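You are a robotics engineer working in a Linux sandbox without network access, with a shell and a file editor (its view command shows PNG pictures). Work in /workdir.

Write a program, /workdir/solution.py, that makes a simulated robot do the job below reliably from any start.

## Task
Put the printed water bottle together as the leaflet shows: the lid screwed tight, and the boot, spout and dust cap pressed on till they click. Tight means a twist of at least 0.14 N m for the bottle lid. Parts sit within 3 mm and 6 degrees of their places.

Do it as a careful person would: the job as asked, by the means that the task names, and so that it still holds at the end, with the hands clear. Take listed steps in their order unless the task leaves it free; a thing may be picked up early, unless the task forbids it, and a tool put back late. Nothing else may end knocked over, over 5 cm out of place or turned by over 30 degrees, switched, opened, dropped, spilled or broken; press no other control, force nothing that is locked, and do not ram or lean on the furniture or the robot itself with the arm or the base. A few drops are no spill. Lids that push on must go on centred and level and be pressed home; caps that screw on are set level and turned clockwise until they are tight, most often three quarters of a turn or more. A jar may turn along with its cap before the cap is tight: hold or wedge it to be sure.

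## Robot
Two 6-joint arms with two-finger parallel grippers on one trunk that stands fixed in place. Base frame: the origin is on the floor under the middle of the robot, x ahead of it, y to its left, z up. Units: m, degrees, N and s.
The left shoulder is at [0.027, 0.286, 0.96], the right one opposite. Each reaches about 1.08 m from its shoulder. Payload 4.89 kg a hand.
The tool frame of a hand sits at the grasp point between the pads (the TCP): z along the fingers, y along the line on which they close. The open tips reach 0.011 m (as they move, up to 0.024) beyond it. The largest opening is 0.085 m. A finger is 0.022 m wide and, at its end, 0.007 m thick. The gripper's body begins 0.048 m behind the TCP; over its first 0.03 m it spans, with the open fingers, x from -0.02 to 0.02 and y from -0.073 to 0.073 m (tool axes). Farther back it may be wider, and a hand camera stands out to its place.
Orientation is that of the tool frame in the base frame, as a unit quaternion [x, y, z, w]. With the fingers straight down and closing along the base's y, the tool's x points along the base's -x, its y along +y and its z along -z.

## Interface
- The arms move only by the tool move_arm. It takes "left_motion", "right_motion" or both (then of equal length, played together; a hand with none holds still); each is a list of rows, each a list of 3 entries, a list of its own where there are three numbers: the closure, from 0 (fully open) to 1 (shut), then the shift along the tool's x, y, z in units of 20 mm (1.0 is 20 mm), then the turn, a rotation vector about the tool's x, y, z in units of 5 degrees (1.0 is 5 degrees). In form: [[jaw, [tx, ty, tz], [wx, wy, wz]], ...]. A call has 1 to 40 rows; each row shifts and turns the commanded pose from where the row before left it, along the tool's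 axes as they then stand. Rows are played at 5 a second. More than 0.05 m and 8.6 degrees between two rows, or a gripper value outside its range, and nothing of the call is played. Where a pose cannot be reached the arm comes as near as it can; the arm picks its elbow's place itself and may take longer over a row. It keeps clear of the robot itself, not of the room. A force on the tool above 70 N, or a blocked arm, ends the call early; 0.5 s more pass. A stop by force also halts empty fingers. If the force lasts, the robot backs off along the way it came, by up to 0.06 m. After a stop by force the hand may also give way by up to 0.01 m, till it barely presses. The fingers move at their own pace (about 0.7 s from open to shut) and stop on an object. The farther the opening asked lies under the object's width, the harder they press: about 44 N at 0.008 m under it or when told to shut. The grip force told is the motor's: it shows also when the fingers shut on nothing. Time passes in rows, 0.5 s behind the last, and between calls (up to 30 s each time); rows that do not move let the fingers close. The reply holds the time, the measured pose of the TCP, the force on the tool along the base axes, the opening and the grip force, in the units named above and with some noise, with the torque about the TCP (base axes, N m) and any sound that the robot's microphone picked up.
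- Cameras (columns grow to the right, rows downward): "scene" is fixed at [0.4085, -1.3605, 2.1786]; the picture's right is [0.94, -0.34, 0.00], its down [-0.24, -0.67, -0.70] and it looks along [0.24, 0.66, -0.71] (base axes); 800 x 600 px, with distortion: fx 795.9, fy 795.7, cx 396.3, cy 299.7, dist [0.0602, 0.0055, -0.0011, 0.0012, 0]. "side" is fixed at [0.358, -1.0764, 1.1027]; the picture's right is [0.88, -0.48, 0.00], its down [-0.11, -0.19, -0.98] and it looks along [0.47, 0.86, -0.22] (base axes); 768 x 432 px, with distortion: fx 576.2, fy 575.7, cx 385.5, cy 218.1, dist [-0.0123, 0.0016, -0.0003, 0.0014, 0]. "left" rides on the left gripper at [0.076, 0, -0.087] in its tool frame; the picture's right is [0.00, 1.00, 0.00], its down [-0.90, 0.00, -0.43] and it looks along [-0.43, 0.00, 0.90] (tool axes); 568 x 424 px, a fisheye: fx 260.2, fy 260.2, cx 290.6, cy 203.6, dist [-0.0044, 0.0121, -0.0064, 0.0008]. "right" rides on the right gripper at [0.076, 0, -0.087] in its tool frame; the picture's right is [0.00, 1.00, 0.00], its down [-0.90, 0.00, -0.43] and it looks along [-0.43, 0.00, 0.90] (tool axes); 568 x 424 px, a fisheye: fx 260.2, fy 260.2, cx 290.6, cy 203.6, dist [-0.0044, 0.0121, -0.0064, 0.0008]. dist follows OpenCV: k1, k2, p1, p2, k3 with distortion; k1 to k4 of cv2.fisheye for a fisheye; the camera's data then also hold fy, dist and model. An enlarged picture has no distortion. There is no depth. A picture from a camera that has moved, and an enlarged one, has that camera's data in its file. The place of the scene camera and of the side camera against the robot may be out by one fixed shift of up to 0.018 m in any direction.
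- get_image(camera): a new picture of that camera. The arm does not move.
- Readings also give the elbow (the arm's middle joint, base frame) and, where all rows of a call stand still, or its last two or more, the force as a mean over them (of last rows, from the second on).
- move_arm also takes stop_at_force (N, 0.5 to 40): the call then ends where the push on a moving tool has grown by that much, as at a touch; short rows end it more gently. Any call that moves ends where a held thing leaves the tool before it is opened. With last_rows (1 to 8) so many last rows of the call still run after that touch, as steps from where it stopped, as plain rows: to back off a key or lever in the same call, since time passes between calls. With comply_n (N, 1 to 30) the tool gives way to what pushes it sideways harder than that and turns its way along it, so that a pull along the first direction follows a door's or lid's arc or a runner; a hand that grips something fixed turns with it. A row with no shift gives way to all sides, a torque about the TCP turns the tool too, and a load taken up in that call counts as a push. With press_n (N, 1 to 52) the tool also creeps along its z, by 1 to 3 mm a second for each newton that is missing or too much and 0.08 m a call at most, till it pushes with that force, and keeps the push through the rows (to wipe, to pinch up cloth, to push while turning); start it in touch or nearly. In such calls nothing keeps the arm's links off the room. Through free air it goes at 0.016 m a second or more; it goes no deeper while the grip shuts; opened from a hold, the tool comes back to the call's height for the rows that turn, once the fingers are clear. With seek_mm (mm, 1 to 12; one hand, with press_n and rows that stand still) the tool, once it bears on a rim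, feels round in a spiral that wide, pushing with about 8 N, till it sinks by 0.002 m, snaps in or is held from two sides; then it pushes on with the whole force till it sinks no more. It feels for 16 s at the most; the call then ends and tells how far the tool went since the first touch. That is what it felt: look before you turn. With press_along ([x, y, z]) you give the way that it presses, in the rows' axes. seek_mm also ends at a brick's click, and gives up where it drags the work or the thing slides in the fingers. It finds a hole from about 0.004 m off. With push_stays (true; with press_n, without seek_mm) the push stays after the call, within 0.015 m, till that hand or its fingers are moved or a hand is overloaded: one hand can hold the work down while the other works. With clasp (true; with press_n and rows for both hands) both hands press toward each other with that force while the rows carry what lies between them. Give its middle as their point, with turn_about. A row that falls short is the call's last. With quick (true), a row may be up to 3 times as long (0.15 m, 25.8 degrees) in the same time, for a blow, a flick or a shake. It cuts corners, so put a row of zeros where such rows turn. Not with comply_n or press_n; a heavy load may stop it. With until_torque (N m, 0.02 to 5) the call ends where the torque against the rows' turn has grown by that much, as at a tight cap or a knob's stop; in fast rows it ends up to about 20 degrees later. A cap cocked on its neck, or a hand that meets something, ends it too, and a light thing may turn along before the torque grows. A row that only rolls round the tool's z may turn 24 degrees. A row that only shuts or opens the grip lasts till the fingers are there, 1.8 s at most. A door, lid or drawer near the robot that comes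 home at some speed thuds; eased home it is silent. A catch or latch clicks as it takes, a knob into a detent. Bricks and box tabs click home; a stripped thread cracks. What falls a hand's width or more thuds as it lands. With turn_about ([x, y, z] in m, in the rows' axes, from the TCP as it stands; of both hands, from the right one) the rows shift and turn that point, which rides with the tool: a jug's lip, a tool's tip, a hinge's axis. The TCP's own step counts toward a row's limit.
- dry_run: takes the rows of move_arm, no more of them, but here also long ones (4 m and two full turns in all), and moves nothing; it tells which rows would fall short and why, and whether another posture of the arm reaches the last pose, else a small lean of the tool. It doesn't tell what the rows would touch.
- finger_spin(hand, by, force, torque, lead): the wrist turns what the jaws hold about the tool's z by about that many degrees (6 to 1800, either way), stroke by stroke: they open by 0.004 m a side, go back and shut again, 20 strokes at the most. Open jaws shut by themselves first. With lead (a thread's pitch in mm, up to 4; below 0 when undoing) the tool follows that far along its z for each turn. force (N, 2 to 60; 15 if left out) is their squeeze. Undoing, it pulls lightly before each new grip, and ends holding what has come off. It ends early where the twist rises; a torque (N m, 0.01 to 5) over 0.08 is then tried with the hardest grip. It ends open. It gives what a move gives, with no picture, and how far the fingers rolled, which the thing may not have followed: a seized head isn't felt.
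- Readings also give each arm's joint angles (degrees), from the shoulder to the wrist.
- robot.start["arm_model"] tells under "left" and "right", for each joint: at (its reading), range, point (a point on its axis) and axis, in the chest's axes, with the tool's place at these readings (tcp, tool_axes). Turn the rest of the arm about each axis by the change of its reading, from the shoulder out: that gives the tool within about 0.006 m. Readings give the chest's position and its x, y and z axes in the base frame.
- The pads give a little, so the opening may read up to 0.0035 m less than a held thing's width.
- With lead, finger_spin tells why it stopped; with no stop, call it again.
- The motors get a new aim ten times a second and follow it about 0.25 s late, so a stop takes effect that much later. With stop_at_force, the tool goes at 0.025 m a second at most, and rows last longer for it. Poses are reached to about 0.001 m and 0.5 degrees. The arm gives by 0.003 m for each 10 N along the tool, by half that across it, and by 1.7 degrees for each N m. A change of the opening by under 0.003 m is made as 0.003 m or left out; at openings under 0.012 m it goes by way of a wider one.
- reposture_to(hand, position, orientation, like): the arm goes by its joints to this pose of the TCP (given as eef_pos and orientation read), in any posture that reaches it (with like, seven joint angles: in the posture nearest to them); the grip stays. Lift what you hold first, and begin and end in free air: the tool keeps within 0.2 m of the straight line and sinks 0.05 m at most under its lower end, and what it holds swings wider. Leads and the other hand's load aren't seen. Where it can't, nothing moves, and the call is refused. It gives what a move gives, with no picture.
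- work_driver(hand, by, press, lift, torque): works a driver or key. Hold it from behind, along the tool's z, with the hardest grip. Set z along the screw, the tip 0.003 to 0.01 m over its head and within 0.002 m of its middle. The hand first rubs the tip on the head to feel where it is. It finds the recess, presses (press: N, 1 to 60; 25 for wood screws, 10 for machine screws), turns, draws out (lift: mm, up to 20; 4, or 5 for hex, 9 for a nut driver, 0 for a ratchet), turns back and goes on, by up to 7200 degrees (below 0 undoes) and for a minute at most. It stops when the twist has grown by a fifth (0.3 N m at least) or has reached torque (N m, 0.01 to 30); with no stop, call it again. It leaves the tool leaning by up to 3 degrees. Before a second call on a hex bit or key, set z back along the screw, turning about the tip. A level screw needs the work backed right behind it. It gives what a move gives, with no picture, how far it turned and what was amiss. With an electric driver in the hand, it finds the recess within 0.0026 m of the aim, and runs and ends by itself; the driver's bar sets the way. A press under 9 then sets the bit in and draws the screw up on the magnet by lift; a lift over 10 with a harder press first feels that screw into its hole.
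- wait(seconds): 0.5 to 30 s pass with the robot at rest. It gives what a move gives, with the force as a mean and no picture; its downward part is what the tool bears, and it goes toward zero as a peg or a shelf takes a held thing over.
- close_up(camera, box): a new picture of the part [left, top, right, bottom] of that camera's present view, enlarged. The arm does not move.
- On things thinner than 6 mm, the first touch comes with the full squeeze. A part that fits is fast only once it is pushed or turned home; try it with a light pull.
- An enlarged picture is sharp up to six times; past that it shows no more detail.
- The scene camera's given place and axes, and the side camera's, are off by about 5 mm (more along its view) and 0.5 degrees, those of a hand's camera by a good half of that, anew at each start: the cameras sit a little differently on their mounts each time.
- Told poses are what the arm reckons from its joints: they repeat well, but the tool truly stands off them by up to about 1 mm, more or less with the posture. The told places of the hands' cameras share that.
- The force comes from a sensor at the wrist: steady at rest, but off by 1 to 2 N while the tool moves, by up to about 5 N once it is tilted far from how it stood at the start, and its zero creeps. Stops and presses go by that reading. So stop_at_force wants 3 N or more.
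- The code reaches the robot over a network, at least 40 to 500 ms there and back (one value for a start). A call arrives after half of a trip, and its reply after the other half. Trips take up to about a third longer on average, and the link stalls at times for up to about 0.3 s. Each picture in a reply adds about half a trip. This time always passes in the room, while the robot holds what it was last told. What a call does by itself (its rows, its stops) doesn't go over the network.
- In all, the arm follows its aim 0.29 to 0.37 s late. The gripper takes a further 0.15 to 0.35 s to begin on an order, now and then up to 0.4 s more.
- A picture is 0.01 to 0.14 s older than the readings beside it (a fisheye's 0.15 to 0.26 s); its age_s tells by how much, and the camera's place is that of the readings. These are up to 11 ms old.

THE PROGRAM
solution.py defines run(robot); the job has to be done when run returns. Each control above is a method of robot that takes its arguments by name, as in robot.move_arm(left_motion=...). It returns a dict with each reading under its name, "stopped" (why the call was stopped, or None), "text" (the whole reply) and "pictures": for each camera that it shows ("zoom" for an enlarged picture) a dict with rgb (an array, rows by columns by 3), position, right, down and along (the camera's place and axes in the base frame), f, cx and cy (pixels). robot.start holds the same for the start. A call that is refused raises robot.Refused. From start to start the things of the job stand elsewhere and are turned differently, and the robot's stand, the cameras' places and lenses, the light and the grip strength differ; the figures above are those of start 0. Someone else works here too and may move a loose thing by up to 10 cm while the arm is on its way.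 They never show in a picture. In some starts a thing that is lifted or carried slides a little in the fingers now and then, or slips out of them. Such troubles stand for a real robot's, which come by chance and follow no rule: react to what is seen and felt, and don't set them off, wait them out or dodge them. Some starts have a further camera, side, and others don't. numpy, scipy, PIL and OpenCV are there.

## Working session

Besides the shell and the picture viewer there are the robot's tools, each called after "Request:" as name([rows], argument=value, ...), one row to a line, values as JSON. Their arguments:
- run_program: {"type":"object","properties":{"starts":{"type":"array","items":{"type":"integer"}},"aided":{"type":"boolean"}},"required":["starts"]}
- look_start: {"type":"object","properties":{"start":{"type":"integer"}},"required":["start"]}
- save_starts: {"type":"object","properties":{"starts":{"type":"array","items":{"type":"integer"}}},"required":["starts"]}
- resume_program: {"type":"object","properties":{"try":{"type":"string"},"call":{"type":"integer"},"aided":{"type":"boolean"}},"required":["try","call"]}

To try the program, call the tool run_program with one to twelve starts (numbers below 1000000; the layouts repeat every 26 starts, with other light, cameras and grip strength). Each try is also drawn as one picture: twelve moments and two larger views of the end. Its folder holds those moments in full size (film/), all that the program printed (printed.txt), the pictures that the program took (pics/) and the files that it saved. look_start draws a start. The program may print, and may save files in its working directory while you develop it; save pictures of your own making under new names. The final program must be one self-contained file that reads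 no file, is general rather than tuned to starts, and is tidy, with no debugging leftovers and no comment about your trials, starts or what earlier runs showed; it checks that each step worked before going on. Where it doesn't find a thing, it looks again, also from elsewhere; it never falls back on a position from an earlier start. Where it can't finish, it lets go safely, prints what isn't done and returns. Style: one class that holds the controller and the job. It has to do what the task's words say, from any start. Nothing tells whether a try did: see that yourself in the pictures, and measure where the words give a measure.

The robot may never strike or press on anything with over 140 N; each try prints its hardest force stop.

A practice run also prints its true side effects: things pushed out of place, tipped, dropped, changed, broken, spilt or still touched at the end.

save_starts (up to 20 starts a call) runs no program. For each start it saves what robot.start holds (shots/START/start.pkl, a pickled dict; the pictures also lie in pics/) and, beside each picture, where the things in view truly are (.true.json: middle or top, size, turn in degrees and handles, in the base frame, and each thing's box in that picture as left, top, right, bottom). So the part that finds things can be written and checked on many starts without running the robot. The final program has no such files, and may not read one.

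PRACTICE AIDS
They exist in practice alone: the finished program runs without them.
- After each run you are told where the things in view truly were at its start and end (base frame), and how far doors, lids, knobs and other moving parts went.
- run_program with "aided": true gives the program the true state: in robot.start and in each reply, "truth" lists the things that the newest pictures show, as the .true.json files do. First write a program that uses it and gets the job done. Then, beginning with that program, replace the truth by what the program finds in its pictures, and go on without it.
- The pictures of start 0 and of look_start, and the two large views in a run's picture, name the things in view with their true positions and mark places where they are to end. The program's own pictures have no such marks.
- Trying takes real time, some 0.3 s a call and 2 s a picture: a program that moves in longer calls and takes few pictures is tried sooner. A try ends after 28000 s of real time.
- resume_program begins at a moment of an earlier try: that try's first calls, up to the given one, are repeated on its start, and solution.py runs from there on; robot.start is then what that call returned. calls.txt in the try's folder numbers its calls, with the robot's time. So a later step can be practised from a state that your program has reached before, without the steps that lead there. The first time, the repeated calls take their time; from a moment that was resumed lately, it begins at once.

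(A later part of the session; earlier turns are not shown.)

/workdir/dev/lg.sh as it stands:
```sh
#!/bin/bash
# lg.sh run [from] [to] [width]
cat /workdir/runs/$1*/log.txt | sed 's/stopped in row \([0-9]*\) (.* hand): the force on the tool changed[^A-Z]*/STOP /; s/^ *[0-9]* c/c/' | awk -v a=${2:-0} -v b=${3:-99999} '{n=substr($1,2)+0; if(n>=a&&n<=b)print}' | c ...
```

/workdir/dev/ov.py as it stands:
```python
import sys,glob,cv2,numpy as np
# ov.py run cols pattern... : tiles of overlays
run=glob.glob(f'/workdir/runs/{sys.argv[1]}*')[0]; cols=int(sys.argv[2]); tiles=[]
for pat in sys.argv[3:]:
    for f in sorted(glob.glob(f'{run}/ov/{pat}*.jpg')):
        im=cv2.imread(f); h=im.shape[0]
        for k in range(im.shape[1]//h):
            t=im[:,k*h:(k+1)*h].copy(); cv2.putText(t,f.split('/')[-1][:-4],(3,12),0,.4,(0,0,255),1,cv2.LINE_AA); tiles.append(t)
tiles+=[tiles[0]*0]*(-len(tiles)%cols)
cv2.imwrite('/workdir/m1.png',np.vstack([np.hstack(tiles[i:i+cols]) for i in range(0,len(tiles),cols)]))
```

Request:
run_program(starts=[10,27,29,32,35,37], aided=true)

```text
start 10: the program ran to its end; ended at 812 s after 374 calls; force stops 0; side effects: none; picture: runs/042_start10/film.png
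truly, at the start (base frame, m): bottle boot middle [0.901, -0.104, 0.75], turned 31.0 degrees; carry loop middle [0.84, 0.106, 0.76], turned -90.0 degrees; sealing ring middle [0.841, 0.296, 0.758], turned -90.0 degrees; drinking straw middle [0.864, -0.375, 0.815], turned -93.0 degrees; printed bottle middle [0.791, 0.214, 0.774], turned -90.0 degrees; bottle lid middle [0.864, -0.277, 0.761], turned -140.0 degrees; drinking spout middle [0.93, -0.452, 0.755], turned -69.0 degrees; dust cap middle [0.832, -0.53, 0.768], turned 58.0 degrees; small yellow t-shirt middle [0.747, 0.508, 0.775], its own corners (two of the hem, then the upper outer ends) [[0.669, 0.501, 0.745], [0.741, 0.511, 0.745], [0.798, 0.407, 0.745], [0.693, 0.583, 0.745]], the middle of its top edge [0.832, 0.483, 0.749], 21% lying open; bottle parts board middle [0.84, 0.194, 0.748], turned -90.0 degrees; shirt tote middle [0.852, 0.495, 0.77], turned -90.0 degrees
truly, at the end (base frame, m): bottle boot middle [0.75, -0.012, 0.75], turned 52.0 degrees; carry loop middle [0.763, -0.012, 0.848], turned 3.0 degrees; sealing ring middle [0.75, -0.012, 0.855], turned -143.0 degrees; drinking straw middle [0.75, -0.012, 0.834], turned -33.0 degrees; printed bottle middle [0.75, -0.012, 0.806], turned 122.0 degrees; bottle lid middle [0.75, -0.012, 0.871], turned 146.0 degrees; drinking spout middle [0.75, -0.012, 0.893], turned 6.0 degrees; dust cap middle [0.75, -0.012, 0.895], turned -5.0 degrees; small yellow t-shirt middle [0.747, 0.508, 0.775], its own corners (two of the hem, then the upper outer ends) [[0.669, 0.501, 0.745], [0.741, 0.511, 0.745], [0.798, 0.407, 0.745], [0.693, 0.583, 0.745]], the middle of its top edge [0.832, 0.483, 0.749], 21% lying open
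The bottle is put together.

start 27: the program ran to its end; ended at 1022 s after 457 calls; force stops 0; side effects: none; picture: runs/042_start27/film.png
truly, at the start (base frame, m): bottle boot middle [0.877, -0.174, 0.75], turned 30.0 degrees; carry loop middle [0.883, 0.053, 0.76], turned -91.0 degrees; sealing ring middle [0.888, 0.243, 0.758], turned -91.0 degrees; drinking straw middle [0.878, -0.426, 0.815], turned -90.0 degrees; printed bottle middle [0.845, 0.159, 0.776], turned -139.0 degrees; bottle lid middle [0.912, -0.329, 0.76], turned 34.0 degrees; drinking spout middle [0.93, -0.472, 0.76], turned -157.0 degrees; dust cap middle [0.85, -0.542, 0.769], turned -151.0 degrees; lid parts board middle [0.878, -0.45, 0.764], turned -90.0 degrees
truly, at the end (base frame, m): bottle boot middle [0.741, -0.001, 0.75], turned 42.0 degrees; carry loop middle [0.753, -0.007, 0.848], turned -23.0 degrees; sealing ring middle [0.741, -0.001, 0.854], turned -156.0 degrees; drinking straw middle [0.741, -0.001, 0.833], turned -14.0 degrees; printed bottle middle [0.741, -0.001, 0.806], turned 68.0 degrees; bottle lid middle [0.741, -0.001, 0.87], turned -78.0 degrees; drinking spout middle [0.741, -0.001, 0.893], turned -173.0 degrees; dust cap middle [0.741, -0.001, 0.895], turned -74.0 degrees; small yellow t-shirt middle [0.747, 0.458, 0.775], its own corners (two of the hem, then the upper outer ends) [[0.669, 0.451, 0.745], [0.741, 0.461, 0.745], [0.797, 0.357, 0.745], [0.693, 0.533, 0.745]], the middle of its top edge [0.832, 0.433, 0.749], 21% lying open
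the lid has been moved; trying again
The bottle is put together.

start 29: the program ran to its end; ended at 728 s after 341 calls; force stops 0; side effects: wb cup on the floor; picture: runs/042_start29/film.png
truly, at the start (base frame, m): bottle boot middle [0.866, -0.005, 0.75], turned 32.0 degrees; carry loop middle [0.887, 0.219, 0.76], turned -91.0 degrees; sealing ring middle [0.892, 0.409, 0.758], turned -91.0 degrees; drinking straw middle [0.863, -0.273, 0.815], turned -87.0 degrees; printed bottle middle [0.856, 0.333, 0.776], turned 19.0 degrees; bottle lid middle [0.897, -0.194, 0.761], turned 142.0 degrees; drinking spout middle [0.88, -0.32, 0.763], turned -47.0 degrees; dust cap middle [0.904, -0.395, 0.769], turned 48.0 degrees; bottle parts board middle [0.889, 0.307, 0.748], turned -91.0 degrees; small yellow t-shirt middle [0.747, 0.608, 0.775], its own corners (two of the hem, then the upper outer ends) [[0.669, 0.601, 0.745], [0.741, 0.611, 0.745], [0.798, 0.507, 0.745], [0.693, 0.683, 0.745]], the middle of its top edge [0.832, 0.583, 0.749], 21% lying open
truly, at the end (base frame, m): bottle boot middle [0.748, -0.002, 0.75], turned 48.0 degrees; carry loop middle [0.887, 0.219, 0.76], turned -91.0 degrees; sealing ring middle [0.892, 0.409, 0.758], turned -91.0 degrees; drinking straw middle [0.863, -0.273, 0.815], turned -87.0 degrees; printed bottle middle [0.031, 1.212, 0.028], turned -81.0 degrees; bottle lid middle [0.897, -0.194, 0.761], turned 142.0 degrees; drinking spout middle [0.88, -0.32, 0.763], turned -47.0 degrees; dust cap middle [0.904, -0.395, 0.769], turned 48.0 degrees; small yellow t-shirt middle [0.747, 0.608, 0.775], its own corners (two of the hem, then the upper outer ends) [[0.669, 0.601, 0.745], [0.741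, 0.611, 0.745], [0.798, 0.507, 0.745], [0.693, 0.683, 0.745]], the middle of its top edge [0.832, 0.583, 0.749], 21% lying open
the bottle slipped out of the fingers; trying again
there is no room for the fingers at the bottle; trying again
there is no room for the fingers at the bottle; trying again
there is no room for the fingers at the bottle; trying again
there is no room for the fingers at the bottle; trying again
there is no room for the fingers at the bottle; trying again
there is no room for the fingers at the bottle; trying again
there is no room for the fingers at the bottle; trying again
there is no room for the fingers at the bottle; trying again
there is no room for the fingers at the bottle; trying again
there is no room for the fingers at the bottle; trying again
there is no room for the fingers at the bottle; trying again
there is no room for the fingers at the bottle; trying again
there is no room for the fingers at the bottle; trying again
there is no room for the fingers at the bottle; trying again
there is no room for the fingers at the bottle; trying again
there is no room for the fingers at the bottle; trying again
there is no room for the fingers at the bottle; trying again
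there is no room for the fingers at the bottle; trying again
there is no room for the fingers at the bottle; trying again
there is no room for the fingers at the bottle; trying again
the bottle has been moved; trying again
Not done: bottle, carry loop, sealing ring, lid, straw, spout, dust cap; the bottle doesn't get to its place.

start 32: the program ran to its end; ended at 860 s after 377 calls; force stops 0; side effects: none; picture: runs/042_start32/film.png
truly, at the start (base frame, m): bottle boot middle [0.894, -0.177, 0.75], turned 1.0 degrees; carry loop middle [0.866, 0.008, 0.76], turned -87.0 degrees; sealing ring middle [0.858, 0.197, 0.758], turned -87.0 degrees; drinking straw middle [0.875, -0.481, 0.815], turned -91.0 degrees; printed bottle middle [0.899, 0.1, 0.777], turned 3.0 degrees; bottle lid middle [0.88, -0.361, 0.76], turned -133.0 degrees; drinking spout middle [0.927, -0.553, 0.759], turned 100.0 degrees; dust cap middle [0.843, -0.632, 0.768], turned -54.0 degrees; small yellow t-shirt middle [0.746, 0.408, 0.775], its own corners (two of the hem, then the upper outer ends) [[0.669, 0.401, 0.745], [0.741, 0.411, 0.745], [0.797, 0.307, 0.745], [0.692, 0.483, 0.745]], the middle of its top edge [0.831, 0.384, 0.749], 21% lying open; bottle parts board middle [0.862, 0.096, 0.748], turned -87.0 degrees
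truly, at the end (base frame, m): bottle boot middle [0.718, 0.003, 0.75], turned 16.0 degrees; carry loop middle [0.73, -0.001, 0.848], turned -17.0 degrees; sealing ring middle [0.717, 0.003, 0.854], turned -135.0 degrees; drinking straw middle [0.718, 0.003, 0.833], turned -13.0 degrees; printed bottle middle [0.718, 0.003, 0.806], turned -162.0 degrees; bottle lid middle [0.718, 0.003, 0.87], turned 103.0 degrees; drinking spout middle [0.718, 0.003, 0.893], turned 141.0 degrees; dust cap middle [0.718, 0.003, 0.895], turned -102.0 degrees; small yellow t-shirt middle [0.746, 0.408, 0.775], its own corners (two of the hem, then the upper outer ends) [[0.669, 0.401, 0.745], [0.741, 0.411, 0.745], [0.797, 0.307, 0.745], [0.692, 0.483, 0.745]], the middle of its top edge [0.831, 0.384, 0.749], 21% lying open
The bottle is put together.

start 35: the program ran to its end; ended at 702 s after 303 calls; force stops 0; side effects: wb seal on the floor; picture: runs/042_start35/film.png
truly, at the start (base frame, m): bottle boot middle [0.878, -0.035, 0.75], turned 16.0 degrees; carry loop middle [0.876, 0.158, 0.76], turned -92.0 degrees; sealing ring middle [0.884, 0.348, 0.758], turned -92.0 degrees; drinking straw middle [0.878, -0.326, 0.815], turned -90.0 degrees; printed bottle middle [0.841, 0.259, 0.776], turned -152.0 degrees; bottle lid middle [0.906, -0.223, 0.76], turned -172.0 degrees; drinking spout middle [0.88, -0.515, 0.752], turned 42.0 degrees; dust cap middle [0.823, -0.288, 0.767], turned 179.0 degrees; lid parts board middle [0.878, -0.35, 0.764], turned -90.0 degrees; small yellow t-shirt middle [0.747, 0.558, 0.775], its own corners (two of the hem, then the upper outer ends) [[0.669, 0.551, 0.745], [0.741, 0.561, 0.745], [0.798, 0.457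, 0.745], [0.693, 0.633, 0.745]], the middle of its top edge [0.832, 0.533, 0.749], 21% lying open; bottle parts board middle [0.88, 0.246, 0.748], turned -92.0 degrees; shirt tote middle [0.852, 0.545, 0.77], turned -90.0 degrees
truly, at the end (base frame, m): bottle boot middle [0.749, -0.002, 0.75], turned 33.0 degrees; carry loop middle [0.739, 0.007, 0.848], turned 137.0 degrees; sealing ring middle [1.312, -1.41, 0.027], turned -86.0 degrees; drinking straw middle [0.878, -0.326, 0.815], turned -90.0 degrees; printed bottle middle [0.749, -0.002, 0.806], turned 84.0 degrees; bottle lid middle [0.906, -0.223, 0.76], turned -172.0 degrees; drinking spout middle [0.88, -0.515, 0.752], turned 42.0 degrees; dust cap middle [0.823, -0.288, 0.767], turned 179.0 degrees; small yellow t-shirt middle [0.747, 0.558, 0.775], its own corners (two of the hem, then the upper outer ends) [[0.669, 0.551, 0.745], [0.741, 0.561, 0.745], [0.798, 0.457, 0.745], [0.693, 0.633, 0.745]], the middle of its top edge [0.832, 0.533, 0.749], 21% lying open
the carry loop slipped out of the fingers; trying again
the sealing ring slipped out of the fingers; trying again
Not done: sealing ring, lid, straw, spout, dust cap; the sealing ring can't be found.

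start 37: the program ran to its end; ended at 920 s after 402 calls; force stops 0; side effects: none; picture: runs/042_start37/film.png
truly, at the start (base frame, m): bottle boot middle [0.868, 0.006, 0.75], turned -5.0 degrees; carry loop middle [0.885, 0.219, 0.76], turned -78.0 degrees; sealing ring middle [0.846, 0.405, 0.758], turned -78.0 degrees; drinking straw middle [0.893, -0.277, 0.815], turned -91.0 degrees; printed bottle middle [0.843, 0.313, 0.776], turned -139.0 degrees; bottle lid middle [0.842, -0.174, 0.758], turned -138.0 degrees; drinking spout middle [0.877, -0.373, 0.763], turned 82.0 degrees; dust cap middle [0.887, -0.447, 0.767], turned 131.0 degrees; bottle parts board middle [0.867, 0.305, 0.748], turned -78.0 degrees; small yellow t-shirt middle [0.747, 0.608, 0.775], its own corners (two of the hem, then the upper outer ends) [[0.669, 0.601, 0.745], [0.741, 0.611, 0.745], [0.798, 0.507, 0.745], [0.693, 0.683, 0.745]], the middle of its top edge [0.832, 0.583, 0.749], 21% lying open; shirt tote middle [0.852, 0.595, 0.77], turned -90.0 degrees
truly, at the end (base frame, m): bottle boot middle [0.75, -0.005, 0.75], turned 30.0 degrees; carry loop middle [0.763, -0.006, 0.848], turned -10.0 degrees; sealing ring middle [0.75, -0.005, 0.855], turned -129.0 degrees; drinking straw middle [0.75, -0.005, 0.834], turned -29.0 degrees; printed bottle middle [0.75, -0.005, 0.806], turned -58.0 degrees; bottle lid middle [0.75, -0.005, 0.871], turned -81.0 degrees; drinking spout middle [0.75, -0.005, 0.893], turned -172.0 degrees; dust cap middle [0.75, -0.005, 0.895], turned -76.0 degrees; small yellow t-shirt middle [0.747, 0.608, 0.775], its own corners (two of the hem, then the upper outer ends) [[0.669, 0.601, 0.745], [0.741, 0.611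, 0.745], [0.798, 0.507, 0.745], [0.693, 0.683, 0.745]], the middle of its top edge [0.832, 0.583, 0.749], 21% lying open
the fingers missed the boot; trying again
The bottle is put together.
```

```bash
cd /workdir; dev/lg.sh 042_start29 93 9999 130 | grep -v "==\|look boot\|no room" | awk 'NR<16 || NR>30' | head -32;  dev/lg.sh 042_start35 140 260 130 | grep -v "==\|STOP"; grep -h "left the tool\|slipped" runs/03[3-9]*/log.txt runs/04*/log.txt | cut -c6-100 | grep -v "!!"
```

```text
c93 survey bottle 0.66/0.22/0.19; loop 0.70; ring 0.58/0.26; lid 0.51; straw 0.63/0.28; spout 0.96; cap 0.83;
c97 look straw right OK 2 (863.2 -272.2 814.8) share 0.91 err(0.2 0.8 -0.2) tilt 0.1/0 
c102 look bottle left OK 2 (856.6 333.3 775.5) share 0.93 err(0.6 0.3 -0.5) tilt 87.4/90 
c102 grip tilt -60 rank 0 tool 27 q6 -63 gaps (18.6 20.7)
c107 stand-off share 0.88 err(0.0 0.5 0.1) tilt 88.5/90 w 55.0
c108 put_down
c109 held share 0.11 off grip (0.6 0.9 -1.5) 1.4 deg w 55.4 err(2.8 3.9 30.0) tilt 88.7/90
c110    .  (866.6 307.7 892.2) F [0.7, 1.5, -1.3] w 46.4 stopped in row 3 (left hand): the held thing left the tool; the commanded
c110 !! the bottle slipped out of the fingers; trying again
c111    .  (748.1 -0.5 946.6) F [0.3, 0.2, 0.0] w 85.0  thud, thud
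c118 look bottle left NONE 2 (869.1 325.8 796.5) share 0.23 err(838.1 -886.2 768.5) tilt 11.5/90 
c134 survey bottle 0.19/0.18;
c138 recentre
c142 look bottle right OK 2 (881.0 -188.4 732.6) share 0.40 err(850.0 -1400.4 704.6) tilt 88.7/90 
c154 look bottle right NONE 4 (906.3 -229.4 772.5) share 0.35 err(875.3 -1441.4 744.5) tilt 116.4/90 
c283 look bottle right OK 2 (890.6 -401.3 744.0) share 0.44 err(859.6 -1613.3 716.0) tilt 89.8/90 
c291 look bottle right OK 2 (890.4 -402.0 741.0) share 0.45 err(859.4 -1614.0 713.0) tilt 90.0/90 
c301 look bottle right OK 2 (890.5 -402.0 742.4) share 0.46 err(859.5 -1614.0 714.4) tilt 89.8/90 
c311 look bottle right OK 2 (890.5 -402.0 741.5) share 0.44 err(859.5 -1614.0 713.5) tilt 89.8/90 
c319 look bottle right OK 2 (890.5 -402.1 741.7) share 0.45 err(859.5 -1614.1 713.7) tilt 89.9/90 
c329 look bottle right OK 2 (890.4 -401.1 744.8) share 0.44 err(859.4 -1613.1 716.8) tilt 89.9/90 
c337 look bottle right OK 2 (890.4 -398.3 754.4) share 0.45 err(859.4 -1610.3 726.4) tilt 90.6/90 
c337 grip tilt 90 rank 2 tool 1 q6 170 gaps (7.8 9.1)
c340 stand-off share 0.14 err(856.3 -1612.0 726.5) tilt 90.7/90 w 78.4
c340 !! the bottle has been moved; trying again
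c340 !! Not done: bottle, carry loop, sealing ring, lid, straw, spout, dust cap; the bottle doesn't get to its place.
c341 end clock 727.7
c140    . 38 (748.2 -3.6 865.7) F [-6.8, 2.2, 37.3] w 44.9  snap
c141    . 2 (748.1 -3.4 865.8) F [0.1, 0.1, 2.9] w 44.9  
c147 look bottle left OK 2 (748.3 -2.2 805.1) share 0.70 err(0.3 -0.2 -0.9) tilt 0.4/0 vs seat (-0.6 -0.1 -0.7)
c151 look carry loop left OK 2 (877.7 171.1 759.4) share 0.87 err(1.2 -0.4 -0.6) tilt 1.5/0 
c151 grip tilt 0 rank 0 tool 0 q6 -67 gaps (12.4 55.7)
c156 stand-off share 0.90 err(-1.2 -0.4 -0.8) tilt 0.3/0 w 56.8
c157    .  (878.6 170.5 807.3) F [0.4, -0.3, -0.1] w 50.1 stopped in row 4 (left hand): the held thing left the tool; the commande
c157 !! the carry loop slipped out of the fingers; trying again
c161 look bottle left OK 2 (748.2 -2.3 805.3) share 0.73 err(0.2 -0.3 -0.7) tilt 0.4/0 vs seat (-0.5 0.1 -0.5)
c165 look carry loop left OK 2 (879.2 169.6 759.2) share 0.89 err(0.4 -0.6 -0.8) tilt 1.1/0 
c165 grip tilt 0 rank 0 tool 0 q6 68 gaps (12.2 57.0)
c170 stand-off share 0.88 err(0.4 1.0 -1.0) tilt 0.4/0 w 56.8
c178 held share 0.85 off grip (-0.2 0.6 0.4) 0.2 deg w 56.8 err(0.2 -0.3 -1.0) tilt 0.6/1
c179 aim share 0.85 moved (0.5 -0.0 0.0) err(0.7 -0.3 -0.8) tilt 0.0/0
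c182 lower True (0.4 0.1 102.7)
c188 look carry loop left OK 2 (748.8 -1.8 847.6) share 0.71 err(-0.1 0.4 -0.4) tilt 6.8/0 vs seat (-0.4 0.7 -0.4)
c192 look sealing ring left OK 2 (884.7 347.7 758.6) share 0.99 err(0.7 -0.3 0.6) tilt 1.5/0 
c192 grip tilt 0 rank 0 tool 0 q6 -3 gaps (9.5 19.7)
c197 stand-off share 0.97 err(0.7 -0.9 -0.6) tilt 0.4/0 w 6.0
c199    .  (859.3 153.9 925.1) F [0.6, 0.3, -0.4] w 0.0 stopped in row 8 (left hand): the held thing left the tool; the commanded 
c199 !! the sealing ring slipped out of the fingers; trying again
c200    .  (748.2 -1.6 947.3) F [0.2, 0.4, 0.3] w 85.2  thud, thud, thud
c203 look bottle left OK 2 (749.3 -2.0 805.2) share 0.59 err(0.3 -0.0 -0.8) tilt 0.4/0 vs seat (0.1 -0.0 -0.6)
c207 look sealing ring left NONE 2 (859.6 177.7 742.5) share 0.00 err(-452.4 1587.7 715.5) tilt 0.0/90 
c212 look sealing ring left NONE 2 (786.9 579.8 747.3) share 0.00 err(-525.1 1989.8 720.3) tilt 0.6/90 
c227 survey ring 0.26;
c236 look sealing ring left NONE 4 (689.6 540.3 786.3) share 0.12 err(-622.4 1950.3 759.3) tilt 82.9/90 
c252 survey ring 0.37;
c166    .  (869.8 274.3 799.3) F [0.3, 0.0, -1.1] w 0.0 stopped in row 2 (left hand): the held 
c179    .  (788.8 -20.1 923.5) F [0.2, -0.1, 0.0] w 0.0 stopped in row 12 (left hand): the held
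c327    .  (927.6 -553.7 803.3) F [-0.7, 0.9, -1.1] w 14.5 stopped in row 4 (right hand): the h
c181    .  (825.2 57.2 925.4) F [-0.2, -0.2, -0.8] w 0.0 stopped in row 10 (left hand): the hel
c416    .  (826.0 -112.8 910.5) F [0.4, 0.5, 0.0] w 41.7 stopped in row 7 (right hand): the hel
c477    .  (826.8 -132.4 802.0) F [0.5, 0.3, 1.0] w 40.0 stopped in row 4 (right hand): the hel
c110    .  (866.6 307.7 892.2) F [0.7, 1.5, -1.3] w 46.4 stopped in row 3 (left hand): the held
c157    .  (878.6 170.5 807.3) F [0.4, -0.3, -0.1] w 50.1 stopped in row 4 (left hand): the hel
c199    .  (859.3 153.9 925.1) F [0.6, 0.3, -0.4] w 0.0 stopped in row 8 (left hand): the held 
```

```bash
cd /workdir; python3 dev/ov.py 042_start29 4 102_look 107_stand 109_held 142_look 283_look; sed -n 104,112p runs/042_start29/calls.txt
```

```text
104 225.7 s move_arm
105 225.8 s close_up
106 229.1 s move_arm
107 231.4 s move_arm
108 233.7 s move_arm
109 233.8 s close_up
110 235.6 s move_arm
111 238.8 s move_arm
112 239.0 s close_up
```

View /workdir/m1.png

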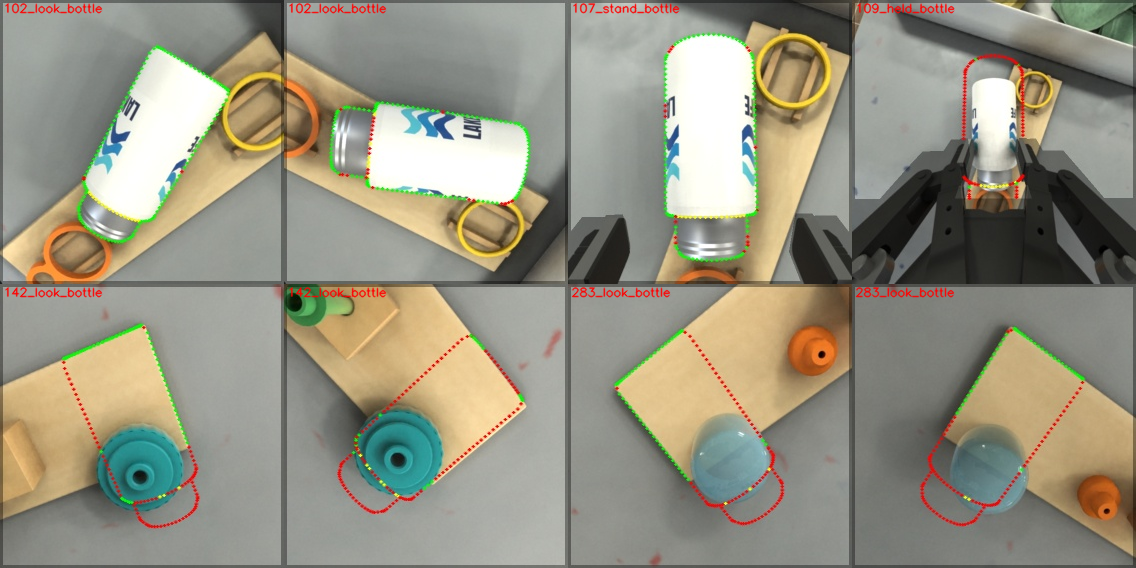

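```bash
cd /workdir; ls; wc -l src/*; ls runs | tail -20
```

```text
build.sh
dev
m1.png
old
pics
runs
shots
solution.py
src
start0
summ.py
tmp
   76 src/a_geometry.py
  150 src/b_parts.py
  249 src/c_sight.py
  100 src/d_arms.py
  740 src/e_job.py
 1315 total
034_start8
034_start9
035_start9
036_start12
036_start28
036_start31
036_start33
036_start6
036_start9
037_start9
038_start9
039_start33
040_start33
041_start33
042_start10
042_start27
042_start29
042_start32
042_start35
042_start37
```

```bash
cd /workdir; cat src/a_geometry.py src/b_parts.py
```

```text
"""Puts the printed water bottle together, in the order of its leaflet.

Every part is a body of revolution. The hand cameras find it by its colour and measure it by
fitting its outline. A part is gripped upright (after being stood up, if need be), measured in
the hand, brought over its seat, lowered by touch and then pressed or screwed home.
"""
from functools import lru_cache
from types import SimpleNamespace as Rec

import cv2
import numpy as np
from scipy.spatial.transform import Rotation

MM = 0.001
AHEAD, LEFT, UP = np.eye(3)
STILL = np.zeros(3)


# ---------------------------------------------------------------- geometry

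def unit(v):
    v = np.asarray(v, float)
    return v / np.maximum(np.linalg.norm(v, axis=-1, keepdims=True), 1e-12)


def length(v):
    return np.linalg.norm(v, axis=-1)


def flat(v):
    return v * np.array([1.0, 1.0, 0.0])


def ramp(x, zero, one):
    return np.clip((x - zero) / (one - zero), 0, 1)


def turn(vector):
    """The matrix of a rotation vector in radians."""
    return cv2.Rodrigues(np.asarray(vector, float))[0]


def turn_vector(matrix):
    return Rotation.from_matrix(matrix).as_rotvec()


def heading(degrees):
    radians = np.radians(degrees)
    return np.stack([np.cos(radians), np.sin(radians), 0 * radians], -1)


def frame(z, x=None):
    """Axes with the given z, and with x as near to the given one as can be."""
    z = unit(z)
    if x is None:
        x = np.eye(3)[np.argmin(np.abs(z))]
    x = unit(x - z * (x @ z))
    return np.column_stack([x, np.cross(z, x), z])


def down(yaw):
    """The tool's axes with the fingers straight down and the camera toward this heading."""
    return frame(-UP, heading(yaw))


def angle(a, b):
    return np.degrees(np.arccos(np.clip(unit(a) @ unit(b), -1, 1)))


def angle_about(axis, a, b):
    """The turn about the axis, in radians, that takes a to b."""
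    return np.arctan2(axis @ np.cross(a, b), a @ b - (axis @ a) * (axis @ b))


def changed(record, **fields):
    return Rec(**{**vars(record), **fields})


# ---------------------------------------------------------------- the parts

def shape(name, colour, patch, *corners):
    """A body of revolution, from the corners (radius, height in mm) of its section.

    patch is about how much of its colour shows, in square mm.
    """
    section = np.array(corners + corners[:1]) * MM
    radius, height = section.max(0)
    return Rec(name=name, colour=colour, patch=patch * MM ** 2, section=section, radius=radius, girth=radius,
               height=height)


def cylinder(name, radius, height):
    return shape(name, None, 0, (0, 0), (radius, 0), (radius, height), (0, height))


BOOT = shape("boot", "teal", 3400, (0, 0), (29.9, 0), (31.44, 2.2), (31.44, 18.7), (30.8, 19.8), (29.4, 19.8),
             (28.3, 17.5), (28.3, 3.8), (0, 3.8))
BOTTLE = shape("bottle", "print", 150, (0, 0), (26.1, 0), (28.16, 3.7), (28.4, 98), (27.1, 99.7), (22.3, 99.7),
               (22.3, 119), (19.56, 123.75), (19.56, 10), (0, 10))
LOOP = shape("carry loop", "orange", 1200, (23.3, 0), (27.6, 0), (27.6, 8.06), (23.3, 8.06))
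RING = shape("sealing ring", "yellow", 700, (24, 0), (26.2, 0), (27.04, 1), (27.04, 4.2), (26.2, 5.2), (24, 5.2),
             (23.1, 4.2), (23.1, 1))
LID = shape("lid", "teal", 2800, (23.1, 0), (27.35, 0), (27.38, 15.2), (26.47, 16.2), (21, 16.2), (21, 19.2),
            (20, 20.2), (9, 20.2), (9, 26.2), (8, 27.2), (5.5, 27.2), (4.4, 26.2), (4.4, 13.15), (23.1, 13.15))
STRAW = shape("straw", "green", 600, (2.5, 0), (3.6, 0), (3.6, 118), (6.95, 118), (6.95, 121), (3.55, 121),
              (3.55, 135), (2.5, 135))
SPOUT = shape("spout", "orange", 700, (9.5, 0), (13.45, 0), (13.41, 13.24), (8, 17.1), (7.2, 29.1), (5.5, 31.15),
              (1.95, 31.15), (1.95, 24), (9.5, 12))
CAP = shape("dust cap", "blue", 2200, (0, 0), (23.9, 0), (23.9, 34.6), (22.2, 40.4), (17.3, 43.5), (0, 43.5))
MOUTH = shape("bottle's mouth", "dark", 0, (0, 123.6), (19.56, 123.6), (19.56, 123.75), (0, 123.75))
PARTS = (BOOT, BOTTLE, LOOP, RING, LID, STRAW, SPOUT, CAP)
CLICKING = (BOTTLE, SPOUT, CAP)
LOOP.girth = 55 * MM                            # with its eye
EYE_OUT, EYE_RADIUS = 40 * MM, 11.7 * MM
PITCH = 4 * MM
BOARD = 8 * MM
BLOCK = cylinder("straw block", 25, 44)
TOTE = cylinder("tote", 10000, 70)              # these two are so wide that they stand for walls
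LEAFLET = cylinder("leaflet", 10000, 300)


def seating(part, on, seat, rim, entered):
    """Where a part goes: the part that guides it, and heights of its bottom over the bench in mm.

    It is home at seat, begins to be guided at rim, and has found its way in once under entered.
    """
    part.on, part.seat, part.rim, part.entered = on, seat * MM, rim * MM, entered * MM


seating(BOOT, None, 0, 0, 0)
seating(BOTTLE, BOOT, 4, 20, 12)
seating(MOUTH, BOOT, 4, 20, 12)
seating(LOOP, MOUTH, 104, 128, 122)
seating(RING, MOUTH, 112, 128, 130)
seating(LID, MOUTH, 117, 128, 126.7)
seating(STRAW, LID, 26, 144, 120)
seating(SPOUT, LID, 137, 144, 146)
seating(CAP, LID, 133, 137, 139)


def grips(height, depths, width, opening, ask, tilts, wall=0):
    """Ways to hold a part at this height of it, all in mm.

    The fingertips reach one of the depths beyond that place, and the fingers lean against the
    part's axis by one of the tilts (degrees). wall is the radius of a wall that is pinched.
    """
    ways = []
    for tilt in tilts:
        axis = turn(-LEFT * np.radians(tilt)) @ -UP
        for rank, depth in enumerate(depths):
            for aside in {wall, -wall}:
                base = UP * tip_reach(width * MM) + (LEFT * aside - UP * depth - axis * height) * MM
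                ways.append(Rec(base=base, axis=axis, tilt=tilt, rank=rank, width=width * MM, opening=opening * MM,
                                ask=ask * MM))
    return ways


def tip_reach(width):
    """How far the fingertips reach beyond the TCP at this opening."""
    return np.sqrt(0.057 ** 2 - (width / 2 - 0.006) ** 2) - 0.0326


ANY_TILT = range(-135, 136, 15)
BOOT.grips = grips(15, (7,), 3.5, 28, 0, (0, 10, -10, 20, -20), wall=29.3) + grips(10, (4,), 62, 82, 52, (120, 135))
BOTTLE.grips = grips(112, (10,), 44.6, 66, 34, (0,)) + grips(85, (16, 10, 5), 56.5, 78, 46, set(ANY_TILT) - {0})
LOOP.grips = grips(5, (3.8, 2.4), 55, 70, 51.5, (0, 8, -8, 20, -20))
RING.grips = grips(3.5, (2.2, 1), 6, 20, 0, (0, 8, -8, 20, -20), wall=23.7)
LID.grips = grips(10, (6, 4, 1.5), 55, 72, 45, ANY_TILT)
STRAW.grips = grips(128, (6,), 7, 24, 0, (0,)) + [
    grip for tilt, depth in ((-60, -1.5), (-75, 1.5), (-90, 3.5))
    for grip in grips(70, (depth, depth - 1.5), 7, 24, 0, (tilt,))]
SPOUT.grips = grips(8, (5.5, 3.5, 1), 26.8, 42, 13, ANY_TILT)
CAP.grips = grips(20, (12, 7, 2), 47, 64, 41, ANY_TILT)

# How much a pixel has each colour, from the logs of green/red and blue/green against the bench's.
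COLOURS = {
    "teal": lambda a, b: ramp(a, 0.35, 0.75) * ramp(b, -0.5, -0.25) * ramp(b, 0.5, 0.3),
    "orange": lambda a, b: ramp(a, -0.3, -0.55) * ramp(b, -0.3, -0.6),
    "yellow": lambda a, b: ramp(b, -0.6, -1.0) * ramp(a, -0.5, -0.35) * ramp(a, 0.3, 0.1),
    "green": lambda a, b: ramp(a, 0.2, 0.5) * ramp(b, -0.2, -0.45),
    "blue": lambda a, b: ramp(a, 0.05, 0.2) * ramp(a, 0.7, 0.5) * ramp(b, -0.2, -0.05) * ramp(b - a, 0.1, 0),
    "print": lambda a, b: ramp(a, 0.15, 0.3) * ramp(b, -0.02, 0.08),
    "wood": lambda a, b: ramp(a, -0.03, -0.1) * ramp(a, -0.6, -0.45) * ramp(b, -0.1, -0.2),
    "dark": lambda a, b: 0 * a,
}
# Weights of the logs of red, green and blue that set off grey and see-through parts from what lies behind them.
TINTS = {"print": (0, 0, 3), "dark": (0, -1.2, 0), "green": (-2, 4, -2), "blue": (-4, 0, 4)}


def pose_of(part, base, axis=UP):
    """A part with the middle of its bottom at base."""
    return Rec(part=part, base=base, axis=axis, middle=base + axis * part.height / 2)


def from_tool(pose, place, axes):
    return pose_of(pose.part, place + axes @ pose.base, axes @ pose.axis)


def tool_pose(held, base, axis, side):
    """Where the tool is when what it holds lies at base along axis, with the fingers closing along side."""
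    axes = frame(axis, side) @ frame(held.axis, LEFT).T
    return base - axes @ held.base, axes


def half_height(part, axis):
    """About how high the middle of a part lies above what it rests on."""
    return abs(axis[2]) * part.height / 2 + np.hypot(*axis[:2]) * part.radius


def lowest(pose):
    radii, heights = pose.part.section.T
    return pose.base[2] + (heights * pose.axis[2] - radii * np.hypot(*pose.axis[:2])).min()


def distance(pose, points):
    """At least how far the points lie from a part; below 0 inside it."""
    along = (points - pose.middle) @ pose.axis
    across = np.sqrt(np.maximum(((points - pose.middle) ** 2).sum(1) - along ** 2, 0))
    return np.maximum(across - pose.part.girth, np.abs(along) - pose.part.height / 2)


def skin(pose):
    """Points on the cylinder round a part."""
    around = heading(np.arange(0, 360, 20)) @ frame(pose.axis).T * pose.part.girth
    heights = np.linspace(0, pose.part.height, int(pose.part.height / 0.015) + 2)
    return (pose.base + heights[:, None, None] * pose.axis + around).reshape(-1, 3)
```

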